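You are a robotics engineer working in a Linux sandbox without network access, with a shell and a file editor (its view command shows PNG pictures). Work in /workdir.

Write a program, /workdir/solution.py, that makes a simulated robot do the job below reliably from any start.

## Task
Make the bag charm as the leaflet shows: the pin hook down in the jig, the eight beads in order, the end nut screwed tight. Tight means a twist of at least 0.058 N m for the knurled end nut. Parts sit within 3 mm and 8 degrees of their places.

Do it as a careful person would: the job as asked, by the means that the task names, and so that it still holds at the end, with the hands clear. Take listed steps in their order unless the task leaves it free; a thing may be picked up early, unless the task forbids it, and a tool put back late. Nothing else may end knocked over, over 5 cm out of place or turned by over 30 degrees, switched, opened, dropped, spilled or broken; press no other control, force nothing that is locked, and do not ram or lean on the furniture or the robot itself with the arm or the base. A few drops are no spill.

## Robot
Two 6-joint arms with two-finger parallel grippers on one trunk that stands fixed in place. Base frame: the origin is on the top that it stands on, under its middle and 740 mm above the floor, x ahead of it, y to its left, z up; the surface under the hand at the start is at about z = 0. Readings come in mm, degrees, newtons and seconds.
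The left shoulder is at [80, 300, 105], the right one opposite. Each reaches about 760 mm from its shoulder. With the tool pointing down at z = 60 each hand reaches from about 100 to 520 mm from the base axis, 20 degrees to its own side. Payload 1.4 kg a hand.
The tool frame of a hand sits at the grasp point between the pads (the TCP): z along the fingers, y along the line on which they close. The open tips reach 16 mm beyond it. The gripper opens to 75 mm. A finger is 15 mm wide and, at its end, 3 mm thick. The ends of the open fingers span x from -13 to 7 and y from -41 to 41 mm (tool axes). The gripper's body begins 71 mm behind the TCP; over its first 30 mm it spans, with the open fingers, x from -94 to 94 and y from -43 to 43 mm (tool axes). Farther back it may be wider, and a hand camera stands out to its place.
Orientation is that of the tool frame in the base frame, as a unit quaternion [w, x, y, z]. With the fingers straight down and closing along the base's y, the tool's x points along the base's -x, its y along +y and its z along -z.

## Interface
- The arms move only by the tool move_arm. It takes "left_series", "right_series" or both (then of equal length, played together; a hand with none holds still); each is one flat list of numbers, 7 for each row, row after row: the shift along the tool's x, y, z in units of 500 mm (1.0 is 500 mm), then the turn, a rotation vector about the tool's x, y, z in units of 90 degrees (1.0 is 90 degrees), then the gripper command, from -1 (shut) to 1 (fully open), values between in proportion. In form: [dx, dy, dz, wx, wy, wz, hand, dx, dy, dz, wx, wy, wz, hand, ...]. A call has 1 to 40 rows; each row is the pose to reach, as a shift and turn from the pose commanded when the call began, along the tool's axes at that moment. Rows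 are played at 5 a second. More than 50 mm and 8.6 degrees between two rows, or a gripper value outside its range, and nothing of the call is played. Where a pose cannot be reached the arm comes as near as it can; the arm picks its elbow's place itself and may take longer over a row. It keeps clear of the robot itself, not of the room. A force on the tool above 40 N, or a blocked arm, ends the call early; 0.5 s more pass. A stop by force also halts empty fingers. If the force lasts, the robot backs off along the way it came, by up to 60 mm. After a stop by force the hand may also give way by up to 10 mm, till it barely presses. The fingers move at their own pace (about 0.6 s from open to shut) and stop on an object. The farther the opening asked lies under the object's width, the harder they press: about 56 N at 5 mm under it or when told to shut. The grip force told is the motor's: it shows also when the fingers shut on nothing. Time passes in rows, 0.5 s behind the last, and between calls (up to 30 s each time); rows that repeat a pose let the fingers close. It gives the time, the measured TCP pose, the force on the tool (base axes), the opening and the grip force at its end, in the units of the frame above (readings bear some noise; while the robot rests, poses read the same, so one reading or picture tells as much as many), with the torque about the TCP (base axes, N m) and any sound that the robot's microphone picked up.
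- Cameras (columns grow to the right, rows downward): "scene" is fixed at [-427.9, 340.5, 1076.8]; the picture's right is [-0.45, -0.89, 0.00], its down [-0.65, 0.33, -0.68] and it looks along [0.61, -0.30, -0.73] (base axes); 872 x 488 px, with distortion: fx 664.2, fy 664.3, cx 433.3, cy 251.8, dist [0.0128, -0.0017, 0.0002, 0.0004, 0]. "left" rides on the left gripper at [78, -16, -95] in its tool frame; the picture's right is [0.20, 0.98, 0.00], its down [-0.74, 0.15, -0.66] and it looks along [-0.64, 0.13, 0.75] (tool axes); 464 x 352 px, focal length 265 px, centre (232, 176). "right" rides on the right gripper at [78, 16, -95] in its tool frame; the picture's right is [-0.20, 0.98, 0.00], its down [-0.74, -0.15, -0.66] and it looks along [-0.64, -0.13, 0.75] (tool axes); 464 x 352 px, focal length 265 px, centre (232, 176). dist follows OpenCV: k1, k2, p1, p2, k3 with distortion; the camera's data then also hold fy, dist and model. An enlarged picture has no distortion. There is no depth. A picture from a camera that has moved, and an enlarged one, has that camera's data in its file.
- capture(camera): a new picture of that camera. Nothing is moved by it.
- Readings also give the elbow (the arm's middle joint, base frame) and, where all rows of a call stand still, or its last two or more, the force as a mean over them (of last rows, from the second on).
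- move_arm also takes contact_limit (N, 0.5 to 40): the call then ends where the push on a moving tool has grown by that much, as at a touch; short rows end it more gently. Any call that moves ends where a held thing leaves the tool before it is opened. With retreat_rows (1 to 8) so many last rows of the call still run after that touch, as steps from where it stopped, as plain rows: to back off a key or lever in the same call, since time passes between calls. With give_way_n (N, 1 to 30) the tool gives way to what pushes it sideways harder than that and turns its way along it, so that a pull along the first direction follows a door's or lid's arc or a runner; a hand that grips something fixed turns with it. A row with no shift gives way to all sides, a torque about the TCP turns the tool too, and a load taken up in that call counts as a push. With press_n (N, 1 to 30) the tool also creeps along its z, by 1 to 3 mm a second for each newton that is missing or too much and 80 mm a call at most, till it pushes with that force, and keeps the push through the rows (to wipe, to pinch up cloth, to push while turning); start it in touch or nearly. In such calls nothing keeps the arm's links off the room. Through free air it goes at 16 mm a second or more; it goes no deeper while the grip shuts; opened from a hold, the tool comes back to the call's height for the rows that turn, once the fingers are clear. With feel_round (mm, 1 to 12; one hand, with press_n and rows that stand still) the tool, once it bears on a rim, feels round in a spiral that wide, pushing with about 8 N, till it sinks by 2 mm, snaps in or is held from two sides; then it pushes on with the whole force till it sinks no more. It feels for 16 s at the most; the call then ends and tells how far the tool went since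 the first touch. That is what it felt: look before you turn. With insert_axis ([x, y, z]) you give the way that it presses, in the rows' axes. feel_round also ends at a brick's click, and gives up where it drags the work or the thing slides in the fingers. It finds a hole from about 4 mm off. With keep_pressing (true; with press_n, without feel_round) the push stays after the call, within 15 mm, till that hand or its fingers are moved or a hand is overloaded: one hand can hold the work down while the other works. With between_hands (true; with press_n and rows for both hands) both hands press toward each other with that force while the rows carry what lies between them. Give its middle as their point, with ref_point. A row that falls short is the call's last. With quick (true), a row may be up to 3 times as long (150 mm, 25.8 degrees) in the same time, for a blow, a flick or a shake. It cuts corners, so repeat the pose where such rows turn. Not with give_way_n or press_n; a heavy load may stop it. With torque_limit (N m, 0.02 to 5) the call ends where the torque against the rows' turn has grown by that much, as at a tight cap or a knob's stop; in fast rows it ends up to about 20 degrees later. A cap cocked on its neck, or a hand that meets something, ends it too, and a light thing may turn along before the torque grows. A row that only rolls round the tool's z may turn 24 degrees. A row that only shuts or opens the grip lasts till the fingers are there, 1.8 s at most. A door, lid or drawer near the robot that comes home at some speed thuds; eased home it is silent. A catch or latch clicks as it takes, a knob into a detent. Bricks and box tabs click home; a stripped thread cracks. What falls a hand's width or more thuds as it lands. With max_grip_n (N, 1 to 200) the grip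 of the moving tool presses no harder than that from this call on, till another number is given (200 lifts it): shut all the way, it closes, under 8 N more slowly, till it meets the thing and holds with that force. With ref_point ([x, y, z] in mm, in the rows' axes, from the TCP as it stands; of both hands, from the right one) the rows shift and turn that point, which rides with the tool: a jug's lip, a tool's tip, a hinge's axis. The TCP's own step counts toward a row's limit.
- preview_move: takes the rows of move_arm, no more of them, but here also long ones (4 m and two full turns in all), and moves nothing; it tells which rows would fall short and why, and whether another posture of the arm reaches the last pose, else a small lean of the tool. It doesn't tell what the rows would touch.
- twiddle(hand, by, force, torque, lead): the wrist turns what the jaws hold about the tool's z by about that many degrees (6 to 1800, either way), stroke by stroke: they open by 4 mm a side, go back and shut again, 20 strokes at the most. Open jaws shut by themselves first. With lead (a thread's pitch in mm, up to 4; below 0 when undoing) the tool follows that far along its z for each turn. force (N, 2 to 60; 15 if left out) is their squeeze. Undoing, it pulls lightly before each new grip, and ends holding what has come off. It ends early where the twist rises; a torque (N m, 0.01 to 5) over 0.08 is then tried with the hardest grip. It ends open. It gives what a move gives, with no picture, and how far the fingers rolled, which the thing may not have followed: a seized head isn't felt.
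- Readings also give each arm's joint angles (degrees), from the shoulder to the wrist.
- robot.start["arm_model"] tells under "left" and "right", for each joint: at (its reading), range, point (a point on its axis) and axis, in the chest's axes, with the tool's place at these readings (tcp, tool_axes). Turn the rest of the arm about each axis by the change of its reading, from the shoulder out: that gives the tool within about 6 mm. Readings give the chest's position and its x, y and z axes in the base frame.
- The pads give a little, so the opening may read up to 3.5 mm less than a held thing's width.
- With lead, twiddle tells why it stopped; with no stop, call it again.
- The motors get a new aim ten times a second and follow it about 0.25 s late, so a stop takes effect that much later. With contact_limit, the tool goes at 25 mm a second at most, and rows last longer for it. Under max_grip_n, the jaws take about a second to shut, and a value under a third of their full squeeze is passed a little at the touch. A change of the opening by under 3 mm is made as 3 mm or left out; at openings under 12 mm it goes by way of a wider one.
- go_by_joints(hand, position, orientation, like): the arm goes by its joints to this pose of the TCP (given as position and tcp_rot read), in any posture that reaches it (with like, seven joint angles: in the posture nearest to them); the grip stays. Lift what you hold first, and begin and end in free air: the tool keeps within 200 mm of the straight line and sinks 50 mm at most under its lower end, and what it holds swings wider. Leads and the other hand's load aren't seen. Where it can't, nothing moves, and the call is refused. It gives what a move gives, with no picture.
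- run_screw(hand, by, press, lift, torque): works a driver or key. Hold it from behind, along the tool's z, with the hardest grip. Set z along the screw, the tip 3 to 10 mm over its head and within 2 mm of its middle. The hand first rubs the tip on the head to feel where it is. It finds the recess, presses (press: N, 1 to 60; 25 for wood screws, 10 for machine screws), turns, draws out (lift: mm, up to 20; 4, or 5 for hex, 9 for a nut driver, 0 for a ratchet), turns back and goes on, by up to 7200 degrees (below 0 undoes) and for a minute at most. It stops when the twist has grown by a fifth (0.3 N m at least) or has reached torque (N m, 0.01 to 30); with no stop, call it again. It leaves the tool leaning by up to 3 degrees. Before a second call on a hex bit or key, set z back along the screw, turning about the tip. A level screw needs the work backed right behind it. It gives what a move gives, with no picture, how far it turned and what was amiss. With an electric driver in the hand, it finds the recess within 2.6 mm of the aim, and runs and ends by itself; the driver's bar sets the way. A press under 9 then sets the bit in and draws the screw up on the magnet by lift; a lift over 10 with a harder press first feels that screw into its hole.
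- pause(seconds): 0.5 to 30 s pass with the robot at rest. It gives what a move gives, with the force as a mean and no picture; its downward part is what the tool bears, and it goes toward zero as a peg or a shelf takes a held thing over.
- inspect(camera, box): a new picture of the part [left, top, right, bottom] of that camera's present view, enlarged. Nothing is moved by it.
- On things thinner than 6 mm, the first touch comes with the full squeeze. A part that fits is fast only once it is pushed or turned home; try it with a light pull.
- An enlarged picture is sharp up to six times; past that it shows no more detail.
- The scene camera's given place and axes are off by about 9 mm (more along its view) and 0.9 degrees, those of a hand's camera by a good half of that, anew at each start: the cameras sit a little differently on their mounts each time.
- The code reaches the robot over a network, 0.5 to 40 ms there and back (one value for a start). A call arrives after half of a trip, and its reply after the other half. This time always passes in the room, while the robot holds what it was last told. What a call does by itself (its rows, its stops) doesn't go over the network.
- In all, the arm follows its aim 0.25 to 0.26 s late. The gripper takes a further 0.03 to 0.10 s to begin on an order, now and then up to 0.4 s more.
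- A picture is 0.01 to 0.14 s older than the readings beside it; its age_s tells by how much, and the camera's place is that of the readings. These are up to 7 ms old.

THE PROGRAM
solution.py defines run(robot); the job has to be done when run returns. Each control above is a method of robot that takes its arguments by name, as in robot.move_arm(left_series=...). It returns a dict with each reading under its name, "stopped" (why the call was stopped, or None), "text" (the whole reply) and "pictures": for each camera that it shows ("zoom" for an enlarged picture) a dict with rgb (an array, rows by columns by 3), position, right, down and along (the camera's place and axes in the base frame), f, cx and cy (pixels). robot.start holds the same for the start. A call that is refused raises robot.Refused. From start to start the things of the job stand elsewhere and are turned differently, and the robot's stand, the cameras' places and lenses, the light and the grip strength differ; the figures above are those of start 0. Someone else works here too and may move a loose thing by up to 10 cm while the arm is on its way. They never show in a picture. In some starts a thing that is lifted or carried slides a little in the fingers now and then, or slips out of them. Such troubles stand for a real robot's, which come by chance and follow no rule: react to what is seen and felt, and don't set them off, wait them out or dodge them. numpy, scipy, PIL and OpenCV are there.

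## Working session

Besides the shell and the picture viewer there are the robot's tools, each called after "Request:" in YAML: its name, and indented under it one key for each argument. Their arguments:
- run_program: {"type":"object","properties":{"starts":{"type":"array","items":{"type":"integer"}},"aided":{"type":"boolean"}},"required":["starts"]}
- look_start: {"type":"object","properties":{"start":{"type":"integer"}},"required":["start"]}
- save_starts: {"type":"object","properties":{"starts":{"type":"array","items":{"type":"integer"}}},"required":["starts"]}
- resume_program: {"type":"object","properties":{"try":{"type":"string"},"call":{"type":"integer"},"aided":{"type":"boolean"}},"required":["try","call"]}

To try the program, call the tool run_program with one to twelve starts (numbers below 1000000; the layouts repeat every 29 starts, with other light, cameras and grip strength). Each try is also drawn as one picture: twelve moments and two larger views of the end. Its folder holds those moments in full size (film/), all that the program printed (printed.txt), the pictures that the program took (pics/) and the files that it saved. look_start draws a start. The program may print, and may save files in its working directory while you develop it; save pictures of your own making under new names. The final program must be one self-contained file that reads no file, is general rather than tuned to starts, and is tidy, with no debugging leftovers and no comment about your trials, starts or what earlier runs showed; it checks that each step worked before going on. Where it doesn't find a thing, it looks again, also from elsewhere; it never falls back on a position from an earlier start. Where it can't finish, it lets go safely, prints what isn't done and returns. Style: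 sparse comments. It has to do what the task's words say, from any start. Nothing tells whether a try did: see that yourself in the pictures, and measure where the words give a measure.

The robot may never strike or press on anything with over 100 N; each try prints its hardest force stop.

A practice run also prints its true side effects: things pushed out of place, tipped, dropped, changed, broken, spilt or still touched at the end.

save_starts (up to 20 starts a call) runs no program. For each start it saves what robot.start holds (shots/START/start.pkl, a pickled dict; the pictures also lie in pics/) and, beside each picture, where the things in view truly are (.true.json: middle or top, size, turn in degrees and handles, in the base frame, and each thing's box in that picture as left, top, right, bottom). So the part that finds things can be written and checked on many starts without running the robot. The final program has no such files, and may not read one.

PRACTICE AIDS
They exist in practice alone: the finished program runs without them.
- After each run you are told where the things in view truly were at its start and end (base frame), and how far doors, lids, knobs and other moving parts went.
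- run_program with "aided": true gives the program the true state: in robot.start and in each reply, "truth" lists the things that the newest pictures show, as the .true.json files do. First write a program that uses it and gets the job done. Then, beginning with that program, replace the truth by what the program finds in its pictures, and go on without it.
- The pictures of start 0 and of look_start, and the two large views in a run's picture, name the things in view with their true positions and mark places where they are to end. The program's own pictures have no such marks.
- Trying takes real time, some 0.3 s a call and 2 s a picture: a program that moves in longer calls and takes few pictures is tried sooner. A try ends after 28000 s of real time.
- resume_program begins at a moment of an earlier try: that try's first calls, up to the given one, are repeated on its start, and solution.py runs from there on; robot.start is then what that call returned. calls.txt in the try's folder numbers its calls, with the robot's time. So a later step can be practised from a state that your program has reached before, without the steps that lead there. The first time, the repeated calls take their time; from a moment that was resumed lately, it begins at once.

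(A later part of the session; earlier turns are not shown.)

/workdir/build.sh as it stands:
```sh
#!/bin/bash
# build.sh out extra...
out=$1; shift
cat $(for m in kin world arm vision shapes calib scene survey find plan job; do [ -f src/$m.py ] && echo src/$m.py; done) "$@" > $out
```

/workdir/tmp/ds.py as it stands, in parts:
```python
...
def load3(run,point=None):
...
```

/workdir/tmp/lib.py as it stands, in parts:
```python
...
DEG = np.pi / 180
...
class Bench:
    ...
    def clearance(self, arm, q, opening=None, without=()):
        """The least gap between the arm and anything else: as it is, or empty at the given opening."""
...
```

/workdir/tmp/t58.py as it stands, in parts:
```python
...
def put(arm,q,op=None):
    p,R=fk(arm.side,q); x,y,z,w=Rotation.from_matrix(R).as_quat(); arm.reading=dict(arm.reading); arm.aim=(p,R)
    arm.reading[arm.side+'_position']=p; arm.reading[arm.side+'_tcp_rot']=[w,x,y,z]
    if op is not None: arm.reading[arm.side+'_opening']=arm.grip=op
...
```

```bash
cd /workdir; sed -n 1,360p src/job.py
```

```text
# ---------------------------------------------------------------- handling

GRIP = 25
SLOT = Raised(JIG, -JIG_TOP)


def refit(bench, part, views):
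    """Corrects a resting part's pose by the close-ups taken on the way to it."""
    kind, view = part.kind, views[-1]
    poses = [(part.p, spin(2, yaw * DEG) @ part.R) for yaw in (np.arange(-9, 10, 1.5) if kind is PIN else [0])]
    fit = search(view, kind.shape, poses, (12 if kind is PIN else 8) / len(views), [4, 4, 4, 0.03, 0.03, 0.03])
    if fit is None or fit.score < 0.2:
        raise Trouble(f"the {kind.name} part is not where it was")
    if unit(view.eye - fit.p)[2] < 0.3 and kind is not PIN:
        part.p = Fit(views[-1:], kind.shape, (fit.p, part.R), [8, 8, 8, 0.01, 0.01, 0.02]).p
    elif len(views) == 1 and kind is not PIN:
        part.p, part.R = settle(bench, view, kind, fit.pose)
    else:
        fit = Fit(views, kind.shape, fit.pose, [2, 2, 0.4, 0.01, 0.01, 0.02], prior=part.pose)
        part.p, part.R = fit.p, fit.R if kind is PIN else part.R


def pull_off(bench, grasp, board, p, R):
    """Twists a held bead off its peg under a steady pull while the other hand, at this pose, holds the board down."""
    arm, helper, (place, axes) = grasp.arm, bench.other(grasp.arm), grasp.held()
    swings = spin(2, np.arange(-5, 6) * 7 * DEG) @ axes
    q, room = arm.reach(*grasp.tool(place + 8 * UP, swings))
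    spans = ndimage.label((room > 2) & (bench.clearance(arm, q, grasp.opening, [helper, board]) > 0) | (np.arange(11) == 5))[0]
    span = np.flatnonzero(spans == spans[5])
    try:
        bench.travel(helper, helper.reach(p - 90 * R[:, 2], R)[0], 12.0, grip=0)
        helper.go(p, R, tries=2)
        helper.shift(-21 * UP, step=4.0)
        arm.set_grip(0, max_grip_n=200)
        for rise in np.arange(14, 44, 1.5):
            arm.line(*grasp.tool(place + rise * UP, axes), step=3.0)
            arm.play(arm.reach(*grasp.tool(place + rise * UP, swings[np.r_[span[span > 5], span[::-1], span[span <= 5]]]))[0])
            check_held(grasp)
            if rise > 17 and not arm.strayed(4.5):
                return
        raise Trouble("the bead does not come off its peg")
    except Trouble:
        arm.shift((place - grasp.held()[0] + 3 * UP) * UP, step=3.0)
        release(bench, grasp, (place, axes))
        raise
    finally:
        helper.shift(21 * UP)
        helper.back_off(90)


def take(bench, grasp, board=None):
    """Picks a part up; from a board's peg if that board is given."""
    arm, part, prop = grasp.arm, grasp.part, board and propping(bench, grasp, board)
    p, R = grasp.tool(*part.pose)
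    bench.travel(arm, arm.reach(p - LIFT * R[:, 2], R)[0], grip=grasp.opening)
    views = []
    for back in (15, 0):
        views.append(bench.close_up(arm, *((part.at(15), 50) if part.kind is PIN else (part.p, 24))))
        refit(bench, part, views)
        p, R = grasp.tool(*part.pose)
        arm.go(p - back * R[:, 2], R)
    arm.set_grip(0, max_grip_n=GRIP)
    if not grasp.holds():
        arm.set_grip(grasp.opening)
        arm.back_off(RETREAT)
        raise Trouble(f"the fingers did not shut on the {part.kind.name} part")
    grasp.note(*part.pose)
    grasp.home, bench.grasp = arm.pose, grasp
    bench.remove(part)
    if prop:
        pull_off(bench, grasp, board, *prop[1:])
    if arm.may_shift(lift_from(arm, p)):
        arm.shift(lift_from(arm, p))
    else:
        arm.back_off(LIFT)
    check_held(grasp)


def check_held(grasp):
    if not grasp.holds():
        raise Trouble(f"the {grasp.part.kind.name} part is not in the fingers")


def release(bench, grasp, pose):
    arm, part = grasp.arm, grasp.part
    arm.set_grip(grasp.width + 10)
    arm.load, (part.p, part.R) = arm.load[:0], pose
    bench.remove(part)
    bench.add(part)
    arm.back_off(RETREAT)


def carry(bench, grasp, goal):
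    """Takes the held part to the first place of its goal; gives the axes and the last place."""
    found = goal(grasp)
    if found is None:
        raise Trouble(f"the {grasp.part.kind.name} part sits badly in the fingers")
    _, R, first, last = found
    way = first - grasp.held()[0]
    if norm(way[:2]) < 20 and way[2] > 0:
        grasp.arm.shift(way[2] * UP)
    bench.travel(grasp.arm, grasp.arm.reach(*grasp.tool(first, R))[0], 15.0)
    check_held(grasp)
    return R, last


def put_down(bench, grasp, goal):
    R, place = carry(bench, grasp, goal)
    grasp.bring(place, R, tries=2)
    release(bench, grasp, (place, R))
    bench.grasp = None


def watches(bench, arm, target):
    eye, axes = arm.camera_pose(arm.joints)
    return (norm(target - eye) < 460 and angle_between(target - eye, axes[:, 2]) < 35 * DEG
            and bench.sight(eye, target, [bench.other(arm)], bench.charm(), 12.0) > 0.05)


def anchored_view(bench, camera, middle, radius, shape, pose):
    """A close-up, slid so that a thing at rest shows where it is known to be; None if that is not seen."""
    view = bench.close_up(camera, middle, radius)
    spread = [8, 8, 3, 0.003, 0.003, 0.003] if shape is SLOT else [8, 8, 0.1, 0.003, 0.003, 0.02]
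    for reach in (4.5, 10):
        fit = search(view, shape, [pose], reach, spread, axes_along(unit(pose[0] - view.eye)), grain=0.3)
        if fit and fit.score > 0.48:
            break
    if fit is None or fit.score < 0.25 or (shape is SLOT and fit.one_sided > 0.87):
        return None
    view.slide(pose[0] - fit.p)
    return view


def spot_held(view, grasp, shape, guesses, swung=True):
    """Fits the held part near one of these poses; it may have slid and swung between the pads."""
    arm, pads, closing = grasp.arm, grasp.pads, grasp.arm.pose[1][:, 1]
    plane = (pads + view.eye - arm.camera_pose(arm.joints)[0], closing) if view.camera is arm else None
    for reach, swings in ((7, [0]), (12, np.arange(-32, 33, 8) if swung else [0])):
        turns = [turn(swing * DEG * closing) for swing in swings]
        poses = [(pads + swing @ (place - pads), swing @ axes) for swing in turns for place, axes in guesses]
        fit = search(view, shape, poses, reach, [5, 5, 5] + [0.08 if swung else 0.03] * 3, grain=0.3, count=4, plane=plane)
        if fit and fit.score > 0.45:
            break
    return fit if fit and fit.score > 0.27 and fit.evidence > 1 else None


def asideness(way, rays):
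    return np.max([np.abs(np.sin(bearing(way) - bearing(ray))) for ray in rays] or [0], 0)


def measure(bench, grasp, middle, radius, anchor):
    """Sees the held part beside an anchor at rest in two views that agree, and notes its pose."""
    arm, observer, kind = grasp.arm, bench.other(grasp.arm), grasp.part.kind
    shape, pose, closing = SHANK if kind is PIN else kind.shape, grasp.held(), arm.pose[1][:, 1]
    sights, tried = [], []

    def merit(way):
        aside = asideness(way, [ray for _, _, ray in sights[:1]])
        behind_finger = np.maximum(np.abs(way @ closing) - 0.7, 0) * (kind is not PIN)
        repeated = sum(np.maximum(way @ other - 0.85, 0) for other in tried)
        return 3 * np.minimum(aside, 0.85) - 2 * np.abs(way[:, 2] - 0.3) - 8 * (behind_finger + repeated)

    check_held(grasp)
    for attempt in range(7):
        camera = observer if attempt else arm
        if attempt > 1:
            bench.look(middle, merit, (190, 240, 300, 370, 440), bench.charm(), 12.0)
        elif attempt and not watches(bench, observer, middle):
            continue
        tried.append(unit(camera.camera_pose(camera.joints)[0] - middle))
        view = anchored_view(bench, camera, middle, radius, *anchor)
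        fit = view and spot_held(view, grasp, shape, [pose] + [grasp.held()] * bool(sights), kind is PIN or not sights)
        if not fit or (kind is not PIN and fit.shown < 0.4 and attempt < 4):
            continue
        ray = unit(view.eye - fit.p)
        sights.append((view, fit, ray))
        pose = (fit if kind is PIN else max((fit for _, fit, _ in sights), key=lambda fit: fit.evidence)).pose
        for other_view, other_fit, other_ray in sights[:-1]:
            normal = np.cross(ray, other_ray)
            skew, apart = abs((fit.p - other_fit.p) @ unit(normal)), asideness(ray, [other_ray]) if attempt < 4 else norm(normal)
            if apart > 0.5 and skew < (3.0 if kind is PIN else 1.5) + 0.5 * max(attempt - 2, 0):
                views, p = [other_view, view], meeting_point([other_view.eye, view.eye], [other_ray, ray])
                p, R = Fit(views, shape, (p, pose[1]), [2, 2, 2, 0.03, 0.03, 0.03], reach=0.9).pose
                if grasp.slip(p, R) < 12 + attempt:
                    grasp.note(p, rolled(views, (p, R)).R if kind is PIN else R)
                    return grasp.held()
    raise Trouble(f"the held {kind.name} part was not seen from two sides")


def beside_pin(bench, grasp):
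    """Whether a camera shows the pin running past the held bead and not into it."""
    kind, (p, R) = grasp.part.kind, grasp.held()
    below = rod(-kind.height / 2 - 22, -kind.height / 2 - 2, 0.5)
    for arm in bench.arms.values():
        if arm is grasp.arm or watches(bench, arm, p):
            view = bench.close_up(arm, p - 10 * UP, 36)
            bead = spot_held(view, grasp, kind.shape, [(p, R)])
            wire = bead and search(view, below, [(bead.p, bench.pin.R)], 16, [5, 5, 5, 0.03, 0.03, 0.03], grain=0.3)
            if wire and wire.score > 0.5 and abs((wire.p - bead.p) @ unit(np.cross(UP, view.eye - p))) > 6:
                return True
    return False


def squared(kind, held, R):
    """The axes that a held part is to take: R, or for a round one the nearest with that axis."""
    if kind.square or kind is PIN:
        return R
    return turn(np.cross(held[:, 2], R[:, 2])) @ held


def align(bench, grasp, goal, place, R, *what):
    """Brings the held part to a pose beside an anchor, by sight; gives its axes."""
    kind, off = grasp.part.kind, np.inf
    for attempt in range(7):
        R = squared(kind, grasp.held()[1], R)
        if norm(rotvec(R @ grasp.held()[1].T)) > 12 * DEG:
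            R = carry(bench, grasp, goal)[0]
        grasp.bring(place, R)
        p, axes = measure(bench, grasp, *what)
        off = norm(across(p - place, R[:, 2])) + 0.25 * norm(rotvec(axes @ squared(kind, axes, R).T)) / DEG
        if off < 1.0 + 0.2 * attempt and abs((p - place) @ R[:, 2]) < 2:
            return squared(kind, axes, R)
    raise Trouble(f"the {kind.name} part stays {off:.1f} mm off its line")


def lower(grasp, places, R, step=3.0):
    """Takes the held part down through the places; tells whether nothing was in its way."""
    for place in places:
        grasp.bring(place, R, step=step, tries=1)
        if (grasp.held()[0] - place)[2] > 3.5:
            return False
    return True


def sweep(grasp, centre, yaw):
    """Turns the hand about the vertical through centre."""
    start = bearing((grasp.arm.aimed_pose[1] @ grasp.R)[:, 0])
    angle = wrap(yaw - start)
    yaws = start + np.linspace(0, angle, int(abs(angle) / (8 * DEG)) + 2)
    grasp.arm.play(grasp.arm.reach(*grasp.tool(centre, spin(2, yaws)))[0])


# --------------------------------------------------------------- the charm

def charm_anchor(bench, height, depth):
    """The charm's shape from depth under a height upward, and its pose about that height."""
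    pin, low = bench.pin, height - depth
    shapes = [Stack(levels)] if (levels := bench.levels(low)) else []
    if bench.charm()[-1].kind is not NUT:
        low = max(low, bench.stack_top())
        shapes += [Raised(POINT, PIN_TIP)] + [rod(low, PIN_TIP - 10, 0.5)] * bool(low < PIN_TIP - 12)
    return Raised(Group(*shapes), -height), (pin.at(height), pin.R)


def anchor_under(bench, kind, place):
    """The shape and pose of what shows of the charm just under a part at this place."""
    pin, middle = bench.pin, (place - bench.pin.p)[2]
    top = middle - kind.height / 2
    levels = [(shape, z) for shape, z in bench.levels(top - 24) if z < top]
    return Raised(Stack(levels + [(kind.shape, middle)], len(levels)), -top), (pin.at(top), pin.R)


def confirm(bench, part, least=0.25):
    """Whether a part shows in its place on the charm."""
    kind, tried = part.kind, []
    middle, shape = (part.p + 15 * UP, SHANK) if kind is PIN else (part.p, kind.shape)
    anchor = anchor_under(bench, kind, part.p) if len(bench.charm()) > 2 else (SLOT, seat_of(bench, PIN))
    for arm in [*bench.arms.values(), None, None]:
        if arm is None:
            arm = bench.look(middle, lambda way: slanting(tried)(way) - 2 * way[:, 2], (240, 300), bench.charm(), 15.0)
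        elif not watches(bench, arm, middle):
            continue
        tried.append(unit(arm.camera_pose(arm.joints)[0] - middle))
        view = anchored_view(bench, arm, middle, 36, *anchor)
        poses = upright_poses(kind, part.p) if kind.square else [part.pose]
        fit = view and search(view, shape, poses, 3, [1, 1, 0.1, 0.02, 0.02, 0.04], axes_along(tried[-1]), grain=0.3)
        if fit and fit.score > least and norm(fit.p - part.p) < (3.5 if kind is NUT else 2):
            return fit
    return None


def gauged_view(bench, arm, middle, radius):
    """A close-up whose camera is placed and turned by one of the jig; None if the jig does not show."""
    p, R = seat_of(bench, PIN)
    gauge = anchored_view(bench, arm, p - 12 * UP, 60, SLOT, (p, R))
    if gauge is None:
        return None
    jig = Fit([gauge], SLOT, (p, R), [3, 3, 3, 0.03, 0.03, 0.03])
    view, swing = bench.close_up(arm, middle, radius), R @ jig.R.T
    view.slide(p + swing @ (gauge.eye - jig.p) - view.eye)
    view.axes = swing @ view.axes
    return view


def charm_views(bench, middle, radius):
    """Yields gauged close-ups of the charm from across the slot, each from another side."""
    slot, tried = bench.jig[1][:, 0], []

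    def merit(way):
        return 3 * np.minimum(asideness(way, [slot]), 0.85) + slanting(tried)(way) - way[:, 2]

    for _ in range(4):
        arm = bench.look(bench.pin.at(55), merit, (300, 370), bench.charm(), 15.0, either=bool(tried))
        tried.append(unit(arm.camera_pose(arm.joints)[0] - bench.pin.p))
        view = gauged_view(bench, arm, middle, radius)
        if view:
            yield view


def stance(bench, allowed=1.8):
    """The pose of the pin, which can lean along the slot; None if it does not show.

    A tip that is farther off than allowed is looked at twice.
    """
    pin, shape, views = bench.pin, charm_anchor(bench, 0.0, 0.0)[0], []
    leans = turn(np.arange(-24, 25, 1.5)[:, None] * DEG * bench.jig[1][:, 1])
    poses = [(pin.p + 19 * (lean[:, 2] - UP), lean @ pin.R) for lean in leans]
    for view in charm_views(bench, pin.at(70), 88):
        fit = search(view, shape, poses, 2, [1, 0.3, 0.4, 0.0003, 0.1, 0.02], bench.jig[1], grain=0.7, others=views)
        if fit and fit.score > 0.25:
            if views or norm((fit.p + PIN_TIP * fit.R[:, 2] - pin.p)[:2]) < allowed:
                return fit.pose
            views.append(view)
    return None


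def nudge(bench, grasp, anchor, pose, wanted):
    """Takes hold of a part of the charm that has this pose and sets it to the wanted one."""
    arm, (p, R) = grasp.arm, grasp.tool(*pose)
    bench.travel(arm, arm.reach(p - 30 * R[:, 2], R)[0], 12.0, grip=grasp.opening)
    arm.go(p, R, step=6.0)
    view = anchored_view(bench, arm, pose[0], 30, *anchor)
    error = arm.camera_pose(arm.joints)[0] - view.eye if view else 0
    grasp.bring(pose[0] + error, pose[1])
    arm.set_grip(0, max_grip_n=GRIP)
    grasp.bring(wanted[0] + error, wanted[1], step=3.0, tries=2)
    arm.set_grip(grasp.opening)
    arm.back_off(RETREAT)


def square_up(bench, cube):
    """Turns the cube on the charm square to the jig, less what tightening will turn it."""
    wanted, allowed = (bench.jig[1], 4.0) if bench.tight else (bench.jig[1] @ spin(2, 2.5 * DEG), 2.5)
    shape = Stack([(part.kind.shape, (part.p - cube.p)[2]) for part in bench.charm() if part.p[2] >= cube.p[2]], 1)
    for attempt in range(4):
        fits = (search(view, shape, upright_poses(cube.kind, cube.p), 4, [2, 2, 0.4, 0.01, 0.01, 0.2], grain=0.3)
                for view in charm_views(bench, cube.p, 25))
        fit = next((fit for fit in fits if fit and fit.score > 0.25), None)
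        if fit is None:
            raise Trouble("the cube does not show on the charm")
        off = wrap(bearing(fit.R[:, 0]) - bearing(wanted[:, 0]), np.pi / 2)
        cube.R = spin(2, off) @ wanted
        grasp = abs(off) > (allowed + 0.5 * attempt) * DEG and plan(bench, cube, lambda grasp: (slant_merit(grasp),))
        if not grasp:
            return
        bench.tight = bench.tight and abs(off) < 9 * DEG    # the nut may turn back with the cube
        nudge(bench, grasp, (shape, cube.pose), cube.pose, (cube.p, wanted))
    raise Trouble("the cube does not stay square")
```

```bash
cd /workdir; sed -n 360,702p src/job.py
```

```text
    raise Trouble("the cube does not stay square")


def straighten(bench):
    """Stands the pin upright if it leans, and squares the cube on it."""
    pin, top = bench.pin, bench.charm()[-1]
    part = top if top.kind is NUT else pin
    height = (top.p - pin.p)[2] if top.kind is NUT else max(PIN_TIP - 12, bench.stack_top() + 8.5)
    for allowed in (1.8, 2.0, 2.3, 2.6):
        pose = stance(bench, allowed)
        if pose is None:
            raise Trouble("the pin does not show in the jig")
        p, R = pose
        if norm((p + PIN_TIP * R[:, 2] - pin.p)[:2]) < allowed:
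            cube = next((part for part in bench.charm() if part.kind.square), None)
            return cube and square_up(bench, cube)
        grasp, yaws = crown_grasp(bench, part, pin.at(height))
        crown = np.r_[p[:2], JIG_TOP] + height * R[:, 2]
        grasp.opening, upright = 36.0, spin(2, yaws[len(yaws) // 2])
        anchor = charm_anchor(bench, height, 35)[0], (crown, R)
        nudge(bench, grasp, anchor, (crown, axes_along(R[:, 2]) @ upright), (pin.at(height), upright))
    raise Trouble("the pin leans in the jig")


def nut_gap(bench, arm, expected):
    """The gap under the nut on the pin, as the arm's camera shows it; None if it does not."""
    top = bench.stack_top()
    place = bench.pin.at(top + expected + NUT.height / 2)
    view = anchored_view(bench, arm, place - 4 * UP, 26, *anchor_under(bench, NUT, place))
    fit = view and search(view, NUT.shape, [(place, bench.pin.R)], 7, [3, 3, 0.3, 0.03, 0.03, 0.03],
                          axes_along(unit(place - view.eye)), grain=0.3)
    if not fit or fit.score < 0.3:
        return None
    seen = meeting_point([view.eye, place], [unit(fit.p - view.eye), UP])
    return expected + (seen - place)[2] if norm((seen - place)[:2]) < 1.2 else None


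# ----------------------------------------------------------------- the job

NUT_RESTS = 4.2     # the gap under the nut before its thread takes
PITCH = 0.5
NUT_GRIP = 32       # N; at this squeeze the pads slip on the nut at well over twice the twist that counts as tight
WRIST_FRICTION, TIGHT_TWIST = 0.06, 0.11    # N m; the twist that is asked for is 0.058


def locate(bench, kind):
    """A loose part of this kind, just seen from near."""
    near = None
    for _ in range(4):
        loose = [part for part in bench.parts if part.kind is kind and not part.placed]
        part = max(loose, key=lambda part: abs(part.R[2, 2])) if loose and near is None else find_part(bench, kind, near)
        if examine(bench, part):
            return part
        near = part.p
        bench.remove(part)
    raise Trouble(f"a {kind.name} part was not found")


def restage(bench, part):
    """Puts an awkward part down anew, going nearer to the robot's own guard if there is no other way."""
    staging, board = onto_table(bench, part), pegged_to(bench, part)
    goal = (lambda grasp: staging(grasp) and propping(bench, grasp, board)) if board else staging
    for daring in (0.0, 12.0, 24.0, 40.0):
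        bench.daring = daring
        grasp = plan(bench, part, goal, anyhow=not board)
        if grasp:
            take(bench, grasp, board)
            return put_down(bench, grasp, staging)
        for arm in bench.arms.values():
            bench.park(arm)
    raise Trouble(f"the {part.kind.name} part cannot be reached")


def fetch(bench, kind, goal):
    """Picks a part up so that it can reach its goal."""
    for _ in range(5):
        bench.daring = 0.0
        if kind is PIN:
            find_pin(bench)
        part = bench.pin if kind is PIN else locate(bench, kind)
        grasp = not pegged_to(bench, part) and plan(bench, part, goal)
        if grasp:
            take(bench, grasp)
            return grasp
        restage(bench, part)
    raise Trouble(f"the {kind.name} part could not be set right")


def seat_of(bench, kind):
    """The pose of the next part on the charm."""
    if kind is PIN:
        return bench.jig[0] + JIG_TOP * UP, bench.jig[1]
    return bench.pin.at(bench.stack_top() + kind.height / 2 + (kind is NUT) * NUT_RESTS / 2), bench.pin.R


def leave(bench, grasp, pose):
    """Lets go of a part on the charm and checks that it is there."""
    release(bench, grasp, pose)
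    if not confirm(bench, grasp.part):
        raise Trouble(f"the {grasp.part.kind.name} part is not in its place")
    bench.grasp = None


def stand_pin(bench):
    goal = into_jig(bench)
    grasp = fetch(bench, PIN, goal)
    R, seat = carry(bench, grasp, goal)
    for _ in range(4):
        R = align(bench, grasp, goal, seat + (5 - HOOK_END) * UP, R, seat + 18 * UP, 36, (SLOT, seat_of(bench, PIN)))
        if lower(grasp, seat + np.array([[22], [15], [8], [-0.5]]) * UP, R):
            grasp.part.placed = True
            leave(bench, grasp, (seat, R))
            return straighten(bench)
    raise Trouble("the hook does not go into the slot")


def over_tip(bench, grasp, goal, R):
    """Lines the held part up just over the pin's tip; gives its axes."""
    pin, half = bench.pin, grasp.part.kind.height / 2
    for gap in (12, 10 if grasp.part.kind.square else 5):
        R = align(bench, grasp, goal, pin.at(PIN_TIP + gap + half), R, pin.at(PIN_TIP + 4), 30, charm_anchor(bench, PIN_TIP, 40))
    return R


def lift_off(bench, grasp):
    """Raises a part that is held at the jig until it is clear of the slot or the pin."""
    kind, p = grasp.part.kind, grasp.held()[0]
    clear = JIG_TOP + (8 - HOOK_END if kind is PIN else PIN_TIP + 15 + kind.height / 2)
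    if norm((p - bench.jig[0])[:2]) < 30 and p[2] < clear:
        grasp.arm.shift((clear - p[2]) * UP)


def thread(bench, kind):
    pin, (seat, _) = bench.pin, seat_of(bench, kind)
    goal = onto_pin(bench, kind, (seat - pin.p)[2] + 1)
    grasp = fetch(bench, kind, goal)
    R, last = carry(bench, grasp, goal)
    through = pin.at(PIN_TIP - min(8 + kind.height / 2, PIN_TIP - (seat - pin.p)[2] - 1))
    for _ in range(4):
        R = over_tip(bench, grasp, goal, R)
        if lower(grasp, [pin.at(PIN_TIP + kind.height / 2 - 6), through], R) and not beside_pin(bench, grasp):
            break
        lift_off(bench, grasp)
    else:
        raise Trouble(f"the {kind.name} bead does not go on the pin")
    grasp.part.placed = True
    bench.make_room(grasp.arm, grasp.arm.reach(*grasp.tool(np.linspace(through, last, 4), R))[0], 8)
    grasp.bring(last, R, step=6.0, tries=1)
    leave(bench, grasp, (seat, R))
    if kind.square:
        straighten(bench)


def start_nut(bench):
    """Sets the nut on the pin and gives it a first turn under a light push."""
    rest = bench.pin.at(bench.stack_top() + NUT_RESTS + NUT.height / 2)
    goal = onto_thread(bench, rest - 2 * UP)
    grasp = fetch(bench, NUT, goal)
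    arm, R = grasp.arm, carry(bench, grasp, goal)[0]
    for _ in range(4):
        R = over_tip(bench, grasp, goal, R)
        lower(grasp, [rest + 3 * UP, rest], R, 2.0)
        grasp.part.placed = True    # the thread may have caught, and lifting the nut would then pull the pin out
        gaps = (nut_gap(bench, camera, NUT_RESTS) for camera in (arm, bench.other(arm))
                if camera is arm or watches(bench, camera, rest))
        gap = next((gap for gap in gaps if gap is not None), NUT_RESTS)
        if gap < NUT_RESTS + 3:
            break
        grasp.part.placed = False
        lift_off(bench, grasp)
    else:
        raise Trouble("the nut does not go on the pin")
    p, axes = arm.aimed_pose
    centre, yaws = p + axes @ grasp.p - (gap - NUT_RESTS + 2) * UP, clear_turns(bench, grasp, rest - 2 * UP)
    if len(yaws):
        bench.make_room(arm, arm.reach(*grasp.tool(centre, spin(2, yaws)))[0], 10)
        sweep(grasp, centre, yaws[-1])
    leave(bench, grasp, seat_of(bench, NUT))
    straighten(bench)


def sound_out(bench, grasp, yaws):
    """Swings the open hand over the nut; gives where the seated nut's middle is for this arm, and the arm's sag."""
    arm, top, errors, sags = grasp.arm, bench.stack_top(), [], []
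    above = grasp.part.p + 22 * UP
    anchor = anchor_under(bench, NUT, grasp.part.p)
    bench.park(bench.other(arm), arm.reach(*grasp.tool(above, spin(2, yaws)))[0])
    bench.travel(arm, arm.reach(*grasp.tool(above, spin(2, yaws[-1])))[0], 12.0, grip=grasp.opening)
    for yaw in np.linspace(yaws[-1], yaws[0], 4):
        sweep(grasp, above, yaw)
        sags.append(arm.aimed_pose[0] - arm.pose[0])
        view = anchored_view(bench, arm, bench.pin.at(top), 28, *anchor)
        if view:
            seen = Fit([view], *anchor, [8, 8, 8, 0.02, 0.02, 0.02]).p
            errors.append(arm.camera_pose(arm.joints)[0] - view.eye + seen - anchor[1][0])
    if len(errors) < 3:
        raise Trouble("the top of the charm was not seen")
    return bench.pin.at(top + NUT.height / 2) + np.mean(errors, 0), np.mean(sags, 0)


def grip_nut(grasp, place, yaw):
    """Shuts the fingers on the nut alone, going higher where they meet the wider bead under it."""
    for rise in (0, 2, 4):
        grasp.bring(place + rise * UP, spin(2, yaw), step=6.0, tolerance=1.2, tries=2)
        grasp.arm.set_grip(0, max_grip_n=NUT_GRIP)
        if NUT.width - 4 < grasp.arm.opening < NUT.width + 0.5:
            return rise
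        grasp.arm.set_grip(grasp.opening)
    raise Trouble("the fingers do not shut on the nut")


def has_stalled(gaps, stride, turns):
    """Whether the nut has all but stopped sinking over so many turns; gaps has one entry, or None, for each stroke."""
    count = int(turns / stride) + 2
    seen = [(number, gap) for number, gap in enumerate(gaps[-count:]) if gap is not None]
    return len(gaps) >= count and len(seen) >= 0.8 * count and np.polyfit(*zip(*seen), 1)[0] > -0.3 * PITCH * stride


def screw(bench):
    """Runs the nut down stroke by stroke until it sits on the beads and the pads slip on it under a rise in twist."""
    nut = bench.charm()[-1]
    grasp, yaws = crown_grasp(bench, nut, nut.p)
    arm, (seated, sag) = grasp.arm, sound_out(bench, grasp, yaws)
    gap, stride = NUT_RESTS / 2, (yaws[0] - yaws[-1]) / (2 * np.pi)
    gaps, free, seating = [], [], [0.0] * 3
    for stroke in range(int(20 / stride)):
        gaps.append(nut_gap(bench, arm, gap))
        gap = gap if gaps[-1] is None else max(gaps[-1], 0.0)
        twist = np.mean(seating[-3:]) - np.median(free + [WRIST_FRICTION] * 2)
        if gap < 1.3 and has_stalled(gaps, stride, 1.0 if twist > TIGHT_TWIST else 4.0):
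            bench.tight, nut.p = True, bench.pin.at(bench.stack_top() + NUT.height / 2)
            return arm.shift(RETREAT * UP)
        if gaps[-4:] == [None] * 4 or has_stalled(gaps, stride, 5):
            break
        seated = seated + grip_nut(grasp, seated + gap * UP, yaws[0]) * UP / 2
        centre = seated + sag + gap * UP
        sweep(grasp, centre - min(2 + 0.2 * stroke, 4) * (gap > NUT_RESTS - 1) * UP, yaws[-1])
        (seating if gap < 1.3 else free).append(arm.twist(3 if gap < 1.3 else 1))
        arm.set_grip(grasp.opening)
        sweep(grasp, centre, yaws[0])
    raise Trouble("the nut does not run down the thread")


def let_go(bench):
    """Empties the hands and backs them off; a part that is not on the charm is put down."""
    grasp = bench.grasp
    if grasp and len(grasp.arm.load):
        arm, part = grasp.arm, grasp.part
        if part.placed or arm.opening < 0.8:
            return release(bench, grasp, grasp.held())
        grasp.width = arm.opening
        lift_off(bench, grasp)
        first, second = [onto_table(bench, part), back_home][::-1 if part.kind is PIN else 1]
        try:
            return put_down(bench, grasp, first)
        except Trouble:
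            check_held(grasp)
            return put_down(bench, grasp, second)
    for arm in bench.arms.values():
        if arm.grip < 20:
            arm.set_grip(30)
        if bench.clearance(arm, arm.joints) < 12:
            arm.back_off(25)


def recover(bench):
    """After a mishap: frees the hands, stands the pin upright and finds the part that was handled last."""
    let_go(bench)
    part = bench.grasp and bench.grasp.part
    there = None
    if part:
        bench.remove(part)
        if norm((part.p - bench.jig[0])[:2]) < 70:
            there = Pin(seat_of(bench, PIN)) if part.kind is PIN else Part(part.kind, seat_of(bench, part.kind))
            there.placed = True
            bench.add(there)
    try:
        for arm in bench.arms.values():
            bench.park(arm)
        if bench.charm() and (there is not bench.pin or stance(bench)):
            straighten(bench)
        if there and confirm(bench, there, 0.36):
            part = there = None
    finally:
        bench.remove(there)
    if part and part.kind is PIN:
        find_pin(bench, part.at(60) * [1, 1, 0])
    elif part:
        find_part(bench, part.kind, part.p * [1, 1, 0] + 10 * UP)
    bench.grasp = None


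def take_stock(bench):
    survey(bench)
    for kind in [KINDS[name] for name in ORDER] + [NUT]:
        if sum(part.kind is kind for part in bench.parts) < kind.count:
            hunt(bench, kind, bench.views, None, 3)


def steps_left(bench):
    """What is still to do, as names and actions."""
    steps = [("the pin", stand_pin)]
    steps += [(f"the {name} bead", lambda bench, name=name: thread(bench, KINDS[name])) for name in ORDER]
    steps += [("setting the nut on", start_nut)]
    first = [("finding the things", take_stock)] * (bench.clutter is None)
    return first + steps[len(bench.charm()):] + [("screwing the nut tight", screw)] * (not bench.tight)


def work(bench):
    """Does the steps in order and tries again after mishaps; gives the last mishap if it gives up."""
    mishaps, upset = [], False
    while True:
        steps = steps_left(bench)
        bench.setbacks = mishaps.count(len(steps))
        try:
            if upset:
                recover(bench)
                upset = False
            elif steps:
                steps[0][1](bench)
            else:
                straighten(bench)
                if bench.tight:
                    return None
                raise Trouble("the nut may have eased")
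        except Exception as mishap:
            upset = True
            mishaps.append(len(steps))
            if bench.setbacks >= 9 or len(mishaps) > 40:
                return mishap


def finish(bench):
    mishap = work(bench)
    for action in [let_go] * 2 * bool(mishap) + [lambda bench, arm=arm: bench.park(arm) for arm in bench.arms.values()]:
        try:
            action(bench)
        except Trouble as trouble:
            print("A hand could not be drawn back:", trouble)
    if mishap:
        print(f"Not done: {', '.join(name for name, _ in steps_left(bench)) or 'standing the pin upright'} ({mishap}).")
    else:
        print("The charm is made.")
```

```bash
cd /workdir; cat tmp/t58.py; cat src/full.py; cat src/dev.py; cat tmp/ed.py; cat tmp/resume.py
```

```text
from ds import *
from t50 import fake
def put(arm,q,op=None):
    p,R=fk(arm.side,q); x,y,z,w=Rotation.from_matrix(R).as_quat(); arm.reading=dict(arm.reading); arm.aim=(p,R)
    arm.reading[arm.side+'_position']=p; arm.reading[arm.side+'_tcp_rot']=[w,x,y,z]
    if op is not None: arm.reading[arm.side+'_opening']=arm.grip=op
def at_call(run,point,call):
    b,V=load3(run,point); v=[v for v in V if v.e['call']<=call][-1]
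    for arm,q,op in v.hands: put(arm,q,op)
    return b,V,v
CASES=[]
class Caught(Exception): pass
def record(b,name,action):
    P=fake(b); way=lib.Bench.way; got=[]
    def spy(self,arm,q,margin):
        path=way(self,arm,q,margin)
        if path is None:
            got.append((name,arm.side,q,margin,{s:(a.joints,a.opening,a.grip,a.load) for s,a in b.arms.items()})); raise Caught
        return path
    lib.Bench.way=spy
    try: action(); print(name,'no failure')
    except Caught: pass
    finally: lib.Bench.way=way
    return got
if __name__=='__main__':
    out=[]
    b,V,v=at_call('045_212','thread5',346); out+=[('045_212','thread5')+g for g in record(b,'white',lambda:b.travel(b.arms['left'],np.array([-1.26,-0.14,2.24,0.6,0.2,0.4]),grip=36))]
    b,V,v=at_call('045_212','thread5',354); out+=[('045_212','thread5')+g for g in record(b,'white2',lambda:b.travel(b.arms['left'],np.array([-1.31,-0.06,2.14,0.69,0.12,0.32]),grip=36))]
    b,V,v=at_call('045_212','stand_pin1',204); out+=[('045_212','stand_pin1')+g for g in record(b,'park',lambda:b.park(b.arms['left']))]
    b,V,v=at_call('044_211','traced1',256); out+=[('044_211','traced1')+g for g in record(b,'park r',lambda:(b.park(b.arms['left']),b.park(b.arms['right'])))]
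    b,V,v=at_call('045_230','thread9',544); b.arms['left'].load=np.array([[0,0,12,10.]])
    for k in range(3): out+=[('045_230','thread9')+g for g in record(b,'look%d'%k,lambda:b.look(np.array([281,1,184.]),lambda way:3*np.minimum(asideness(way,[spin(2,k*2.)@X]),.85)-2*np.abs(way[:,2]-.3),(190,240,300,370,440),b.charm(),12.))]
    for o in out: print(o[:4],(o[6][o[3]][0]/DEG).round(0),(o[4]/DEG).round(0),o[5])
    pickle.dump(out,open('cases.pkl','wb'))
trace_calls('hunt','find_part','find_pin','examine','examine_pin','plan','take','carry','put_down','measure','align','refit','confirm','lower','beside_pin','spot_held',
            'permitted','stance','straighten','nudge','square_up','grip_nut','handy_way','restage','nut_gap','sound_out','sweep','let_go','recover','crown_grasp','Bench.park')
_go=Arm.go
def logged_go(self,p,R=None,**k):
    r=_go(self,p,R,**k); say('      go',self.side,p.round(1),'err',(self.pose[0]-p).round(1),'F',self.reading[self.side+'_force'],'open',self.opening); return r
Arm.go=logged_go
def say_truth(b):
    if not TRUTH or b.jig is None: return
    b.robot.capture(camera='scene')
    say('TRUTH',' | '.join('%s %s y%.0f t%.0f'%(t['name'].split()[0],np.array(t['centre'],int),t['yaw'],t['tilt']) for t in sorted(TRUTH,key=lambda t:t['centre'][2]) if norm((t['centre']-b.jig[0])[:2])<25 and t['name'].split()[0] in('charm','purple','knurled')))
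def stepped(fn):
    def step(b,*a):
        say('STEP',fn.__name__,*map(brief,a))
        try: fn(b,*a)
        except Trouble as e: say('MISHAP',fn.__name__,e); raise
        except Exception as e: say('MISHAP BUG',traceback.format_exc()[-1200:]); raise
        finally: dump(b)
        if fn.__name__=='take_stock': say('jig',b.jig[0],bearing(b.jig[1][:,0])/DEG,'rest',b.rest and b.rest[0],' '.join(map(brief,b.parts)))
        say_truth(b); checkpoint(b,'%s%d'%(fn.__name__,len(b.charm())))
    return step
for n in ('take_stock','stand_pin','thread','start_nut','screw','recover'): globals()[n]=stepped(globals()[n])
_set_grip=Arm.set_grip
def logged_grip(self,o,**k):
    tw=lambda: self.reading[self.side+'_torque'][2]
    before=tw(); r=_set_grip(self,o,**k)
    if sys._getframe(1).f_code.co_name=='screw': say('      TWIST %.2f -> %.2f'%(before,tw()),' '.join('%s%.0f'%(t['name'][0],t['yaw']) for t in TRUTH if t['name'].split()[0] in('charm','purple','knurled')))
    if o==0: say('      shut',self.side,k.get('max_grip_n'),'->',self.opening)
    return r
Arm.set_grip=logged_grip
def run(robot):
    b=dev_bench(robot)
    try: finish(b)
    except Exception as e: say(traceback.format_exc()); print('FAILED',e)
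    import resource; say('END rss',resource.getrusage(0).ru_maxrss/1e3,'cpu',time.process_time())
    dump(b)
_twist=Arm.twist
def logged_twist(self,n):
    t=_twist(self,n); say('      MEAN %.2f (%d)'%(t,n)); return t
Arm.twist=logged_twist
_finish=finish
def finish(b):
    _finish(b); say_truth(b)
class OutOfTime(BaseException): pass
_getattr=Proxy.__getattr__
def capped(self,name):
    if time.time()-T0>globals().get('CAP',2700): say('MISHAP OUT OF TIME'); raise OutOfTime()
    return _getattr(self,name)
Proxy.__getattr__=capped
def run(robot):
    b=dev_bench(robot)
    try: globals().get('experiment',finish)(b)
    except (Exception,OutOfTime) as e: say(traceback.format_exc()[-1500:]); print('FAILED',e)
    import resource; say('END rss',resource.getrusage(0).ru_maxrss/1e3,'cpu',time.process_time())
    dump(b)


# ---- development helpers
import pickle, time, traceback, base64, zlib, sys, os
np.set_printoptions(precision=2, suppress=True, linewidth=200)
LOG = []
OUT = open('out.txt', 'w', buffering=1)
T0 = time.time()
CALLS = [0]
def say(*a): print('%4.0f c%d' % (time.time() - T0, CALLS[0]), *a, file=OUT)
def caller(skip=('make_view', 'logged_view', 'zoom', 'close_up', 'capture', '<listcomp>', '<genexpr>', 'caller')):
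    f = sys._getframe(1)
    while f.f_code.co_name in skip: f = f.f_back
    return f.f_code.co_name
_make_view = Bench.make_view
def logged_view(self, camera, picture):
    v = _make_view(self, camera, picture); tag = caller()
    v.entry = dict(tag=tag, side=v.camera.side, png=cv2.imencode('.jpg' if tag == 'gather_views' else '.png', v.rgb)[1], f=v.f, centre=v.centre, joints=v.joints, table=v.table, call=CALLS[0],
                   hands=[(a.side, q, o) for a, q, o in v.hands], marks={}, n=len(LOG))
    LOG.append(v.entry); return v
Bench.make_view = logged_view
def mark(views, shape, fit):
    for v in views:
        if hasattr(v, 'entry'):
            uv = seen_edges(v, shape, fit.pose)[1]; old = v.entry['marks'].get(id(shape))
            if old is None or len(views) > 1 or fit.evidence >= old[2]: v.entry['marks'][id(shape)] = (uv.astype(np.float32), fit.score, fit.evidence if len(views) == 1 else 1e9)
_fit = Fit.__init__
def logged_fit(self, views, shape, *a, **k):
    _fit(self, views, shape, *a, **k); mark(views, shape, self)
Fit.__init__ = logged_fit
def state(b):
    return dict(errors=[c.errors for c in b.cameras], leaflet=b.leaflet, doubt=b.leaflet_doubt, boards=b.boards, jig=b.jig, rest=b.rest, more=dict(clutter=b.clutter, tight=b.tight), tables=b.tables,
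                parts=[(p.kind.name, p.p, p.R) for p in b.parts], flags=[{k: v for k, v in vars(p).items() if k not in ('kind', 'p', 'R')} for p in b.parts],
                pin=None if b.pin is None else b.pin.pose, pinflags=None if b.pin is None else {k: v for k, v in vars(b.pin).items() if k not in ('kind', 'p', 'R')},
                arms={s: (a.aim, a.grip, a.reading and {k: v for k, v in a.reading.items() if k not in ('pictures', 'truth')}) for s, a in b.arms.items()}, call=CALLS[0])
POINTS = []
def checkpoint(b, name): POINTS.append((name, pickle.loads(pickle.dumps(state(b))))); say('checkpoint', name)
def dump(b, **k):
    pickle.dump(dict(log=LOG, start={k: v for k, v in b.robot.start.items() if k != 'truth'}, state=state(b), points=POINTS, **k), open('log.pkl', 'wb'))
TRUTH = []
class Proxy:
    def __init__(self, robot, start=None):
        self.real, self.start, self.Refused = robot, start or robot.start, robot.Refused
    def __getattr__(self, name):
        def call(**k):
            CALLS[0] += 1
            r = getattr(self.real, name)(**k)
            if r.get('truth'): TRUTH[:] = r['truth']
            odd = [l for l in r.get('text', '').split('\n') if l.strip() and not l.startswith(('time', 'left_', 'right_', 'chest', 'left joints', 'right joints'))]
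            if odd and name not in ('inspect', 'capture', 'preview_move'):
                say('   TEXT', name, ' | '.join(odd)[:500])
                if 'left_position' in r and ('reach' in r['text'] or 'leant' in r['text']): say('     AT', [(s, r[s + '_position'], r[s + '_tcp_rot']) for s in SIDE])
            return r
        return call
def brief(x):
    if isinstance(x, Part): return '%s@%s z%s' % (x.kind.name if x.kind else 'pin', x.p.round(1), x.R[:, 2].round(2))
    if isinstance(x, Kind): return x.name
    if isinstance(x, Arm): return x.side
    if isinstance(x, Fit): return 'fit(%s z%s s%.2f e%.0f sh%.2f)' % (x.p.round(1), x.R[:, 2].round(2), x.score, x.evidence, x.shown)
    if isinstance(x, View): return 'v%d' % x.entry['n'] if hasattr(x, 'entry') else 'view'
    if isinstance(x, np.ndarray): return str(x.round(2)) if x.size < 8 else 'arr'
    if isinstance(x, (str, bool, int, type(None))): return str(x)
    if isinstance(x, float): return '%.2f' % x
    if isinstance(x, (list, tuple)): return '(' + ','.join(map(brief, x[:4])) + ')' if len(x) < 5 else '[%d]' % len(x)
    if type(x).__name__ == 'Grasp': return 'grasp(%s hp%s axis%s open%.0f)' % (x.arm.side, x.p.round(1), x.R[:, 2].round(2), x.opening)
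    return ''
DEPTH = [0]
def trace_calls(*names):
    def wrap_(fn):
        def traced(*a, **k):
            DEPTH[0] += 1; pad = ' ' * DEPTH[0]; head = fn.__name__ + '(' + ' '.join(filter(None, map(brief, a))) + ')'
            try: r = fn(*a, **k); say(pad + head, '->', brief(r)); return r
            except Trouble as e: say(pad + head, 'TROUBLE', e); raise
            except Exception as e: say(pad + head, 'TROUBLE BUG', traceback.format_exc()[-900:]); raise
            finally: DEPTH[0] -= 1
        return traced
    for n in names:
        if '.' in n: c, m = n.split('.'); setattr(globals()[c], m, wrap_(getattr(globals()[c], m)))
        else: globals()[n] = wrap_(globals()[n])
STRAYS = []
_play = Arm.play
def logged_play(self, joints, *a, **k):
    why = _play(self, joints, *a, **k); p, R = self.read_pose()
    off, ang = norm(p - self.aim[0]), norm(rotvec(R.T @ self.aim[1])) / DEG
    if (off > 8 or ang > 2.5) and STRAYS.append(0) is None and len(STRAYS) < 12: say('   STRAYED %s %.1f mm %.1f deg rows %d' % (self.side, off, ang, len(joints)), self.joints / DEG, self.aimed_joints / DEG)
    return why
Arm.play = logged_play
def restore(b, S):
    for c, e in zip(b.cameras, S['errors']): c.errors = e
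    b.leaflet, b.leaflet_doubt, b.boards, b.jig, b.rest, b.tables = [S[k] for k in ('leaflet', 'doubt', 'boards', 'jig', 'rest', 'tables')]
    b.parts = [Part(KINDS[k], (p, R)) for k, p, R in S['parts']]
    for p, f in zip(b.parts, S['flags']): vars(p).update(f)
    b.pin = None if S['pin'] is None else Pin(S['pin'])
    if b.pin: vars(b.pin).update(S['pinflags'])
    for s, a in b.arms.items(): a.aim, a.grip, a.reading = S['arms'][s]
    vars(b).update(S.get('more', {}))
def dev_bench(robot):
    if 'RESUME' not in globals(): return Bench(Proxy(robot))
    D = pickle.loads(zlib.decompress(base64.b64decode(RESUME)))
    for p in D['start']['pictures'].values(): p['rgb'] = np.zeros(p['rgb'], np.uint8)
    b = Bench(Proxy(robot, D['start'])); restore(b, D['state']); CALLS[0] = D['state']['call']
    for a in b.arms.values():
        a.reading = robot.start if 'left_position' in robot.start else a.reading
        if a.strayed(6): a.aim = a.read_pose()
    return b
def sub(path, old, new):
    path='/workdir/src/'+path+'.py'
    s=open(path).read(); assert s.count(old)==1,(path,old,s.count(old)); open(path,'w').write(s.replace(old,new))
def replace_def(path, name, new):
    import re
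    path='/workdir/src/'+path+'.py'; s=open(path).read()
    m=re.search(r'^( *)(def|class) %s\b.*?\n(?=\n*(\1|)\S|\Z)'%name, s, re.S|re.M); ind=m.group(1)
    lines=s[m.start():].split('\n'); n=1
    while n<len(lines) and (not lines[n].strip() or lines[n].startswith(ind+' ')): n+=1
    while not lines[n-1].strip(): n-=1
    open(path,'w').write(s[:m.start()]+new.strip('\n')+'\n'+'\n'.join(lines[n:]))
# resume.py RUN POINT exp.py : builds solution.py that goes on from a checkpoint
import sys,pickle,glob,zlib,base64,subprocess
run,point,*exps=sys.argv[1:]
path=glob.glob('/workdir/runs/'+run.replace('_','_start'))[0]
D=pickle.load(open(path+'/log.pkl','rb')); S=D['state'] if point=='end' else [s for n,s in D['points'] if n==point][-1]
for p in D['start']['pictures'].values(): p['rgb']=p['rgb'].shape
open('/workdir/tmp/state.py','w').write('RESUME = %r\nPOINT_NAME = %r\n'%(base64.b64encode(zlib.compress(pickle.dumps(dict(start=D['start'],state=S)))),point))
subprocess.run(['./build.sh','solution.py','src/dev.py','tmp/state.py']+exps,cwd='/workdir')
print(path.split('/')[-1],'call',S['call'])
```

```bash
cd /workdir/tmp; export OMP_NUM_THREADS=1 OPENBLAS_NUM_THREADS=1; cd ..; ./build.sh tmp/lib.py; cd tmp; cat > t59.py <<'EOF'
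from t58 import *
import time
cases=pickle.load(open('cases.pkl','rb'))
def setup(c):
    run,point,name,side,q,margin,arms=c
    b,V=load3(run,point)
    for s,(j,op,grip,load) in arms.items():
        a=b.arms[s]; put(a,j,op); a.grip=grip; a.load=load
    return b,b.arms[side],q,margin
if __name__=='__main__':
  for c in cases:
    b,arm,q,margin=setup(c)
    print(c[2],(arm.joints/DEG).round(0),(q/DEG).round(0),margin,'ends',b.clearance(arm,np.array([arm.joints,q])))
    for n in (1,10,60,300):
        qs=np.linspace(arm.joints,q,n); t=time.time(); cl=b.clearance(arm,qs); print('  ',n,'%.1f ms'%(1e3*(time.time()-t)),cl.round(0) if n==10 else '')
EOF
python t59.py
```

```text
white [-61. -53. 118.  68.   6.   8.] [-72.  -8. 128.  34.  11.  23.] 22.0 ends [64.54 -7.5 ]
   1 3.8 ms 
   10 6.9 ms [65. 64. 65. 68. 67. 48. 28.  6. -9. -7.]
   60 25.2 ms 
   300 116.7 ms 
white2 [ 56. -19. 105.  83.  -3.  -1.] [-75.  -3. 123.  40.   7.  18.] 22.0 ends [115.71  -4.85]
   1 3.4 ms 
   10 6.5 ms [116. 108. 102.  97.  95.  94.  91.  35. -10.  -5.]
   60 22.6 ms 
   300 105.1 ms 
park [-100.  -39.  134.   60.  -30.  -40.] [ 56. -19. 105.  83.  -2.  -1.] 22.0 ends [ 12.79 115.66]
   1 3.5 ms 
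   10 6.2 ms [  13. -129. -116.   53.   72.   77.   85.   94.  104.  116.]
   60 21.7 ms 
   300 108.7 ms 
park r [ 38. -50. 149.  34. -34. -26.] [-60. -20. 105.  80.  -0.   1.] 22.0 ends [  3.97 115.66]
   1 3.7 ms 
   10 6.4 ms [  4. -13. -10.  13.  40.  53.  67.  83.  99. 116.]
   60 22.8 ms 
   300 124.9 ms 
```

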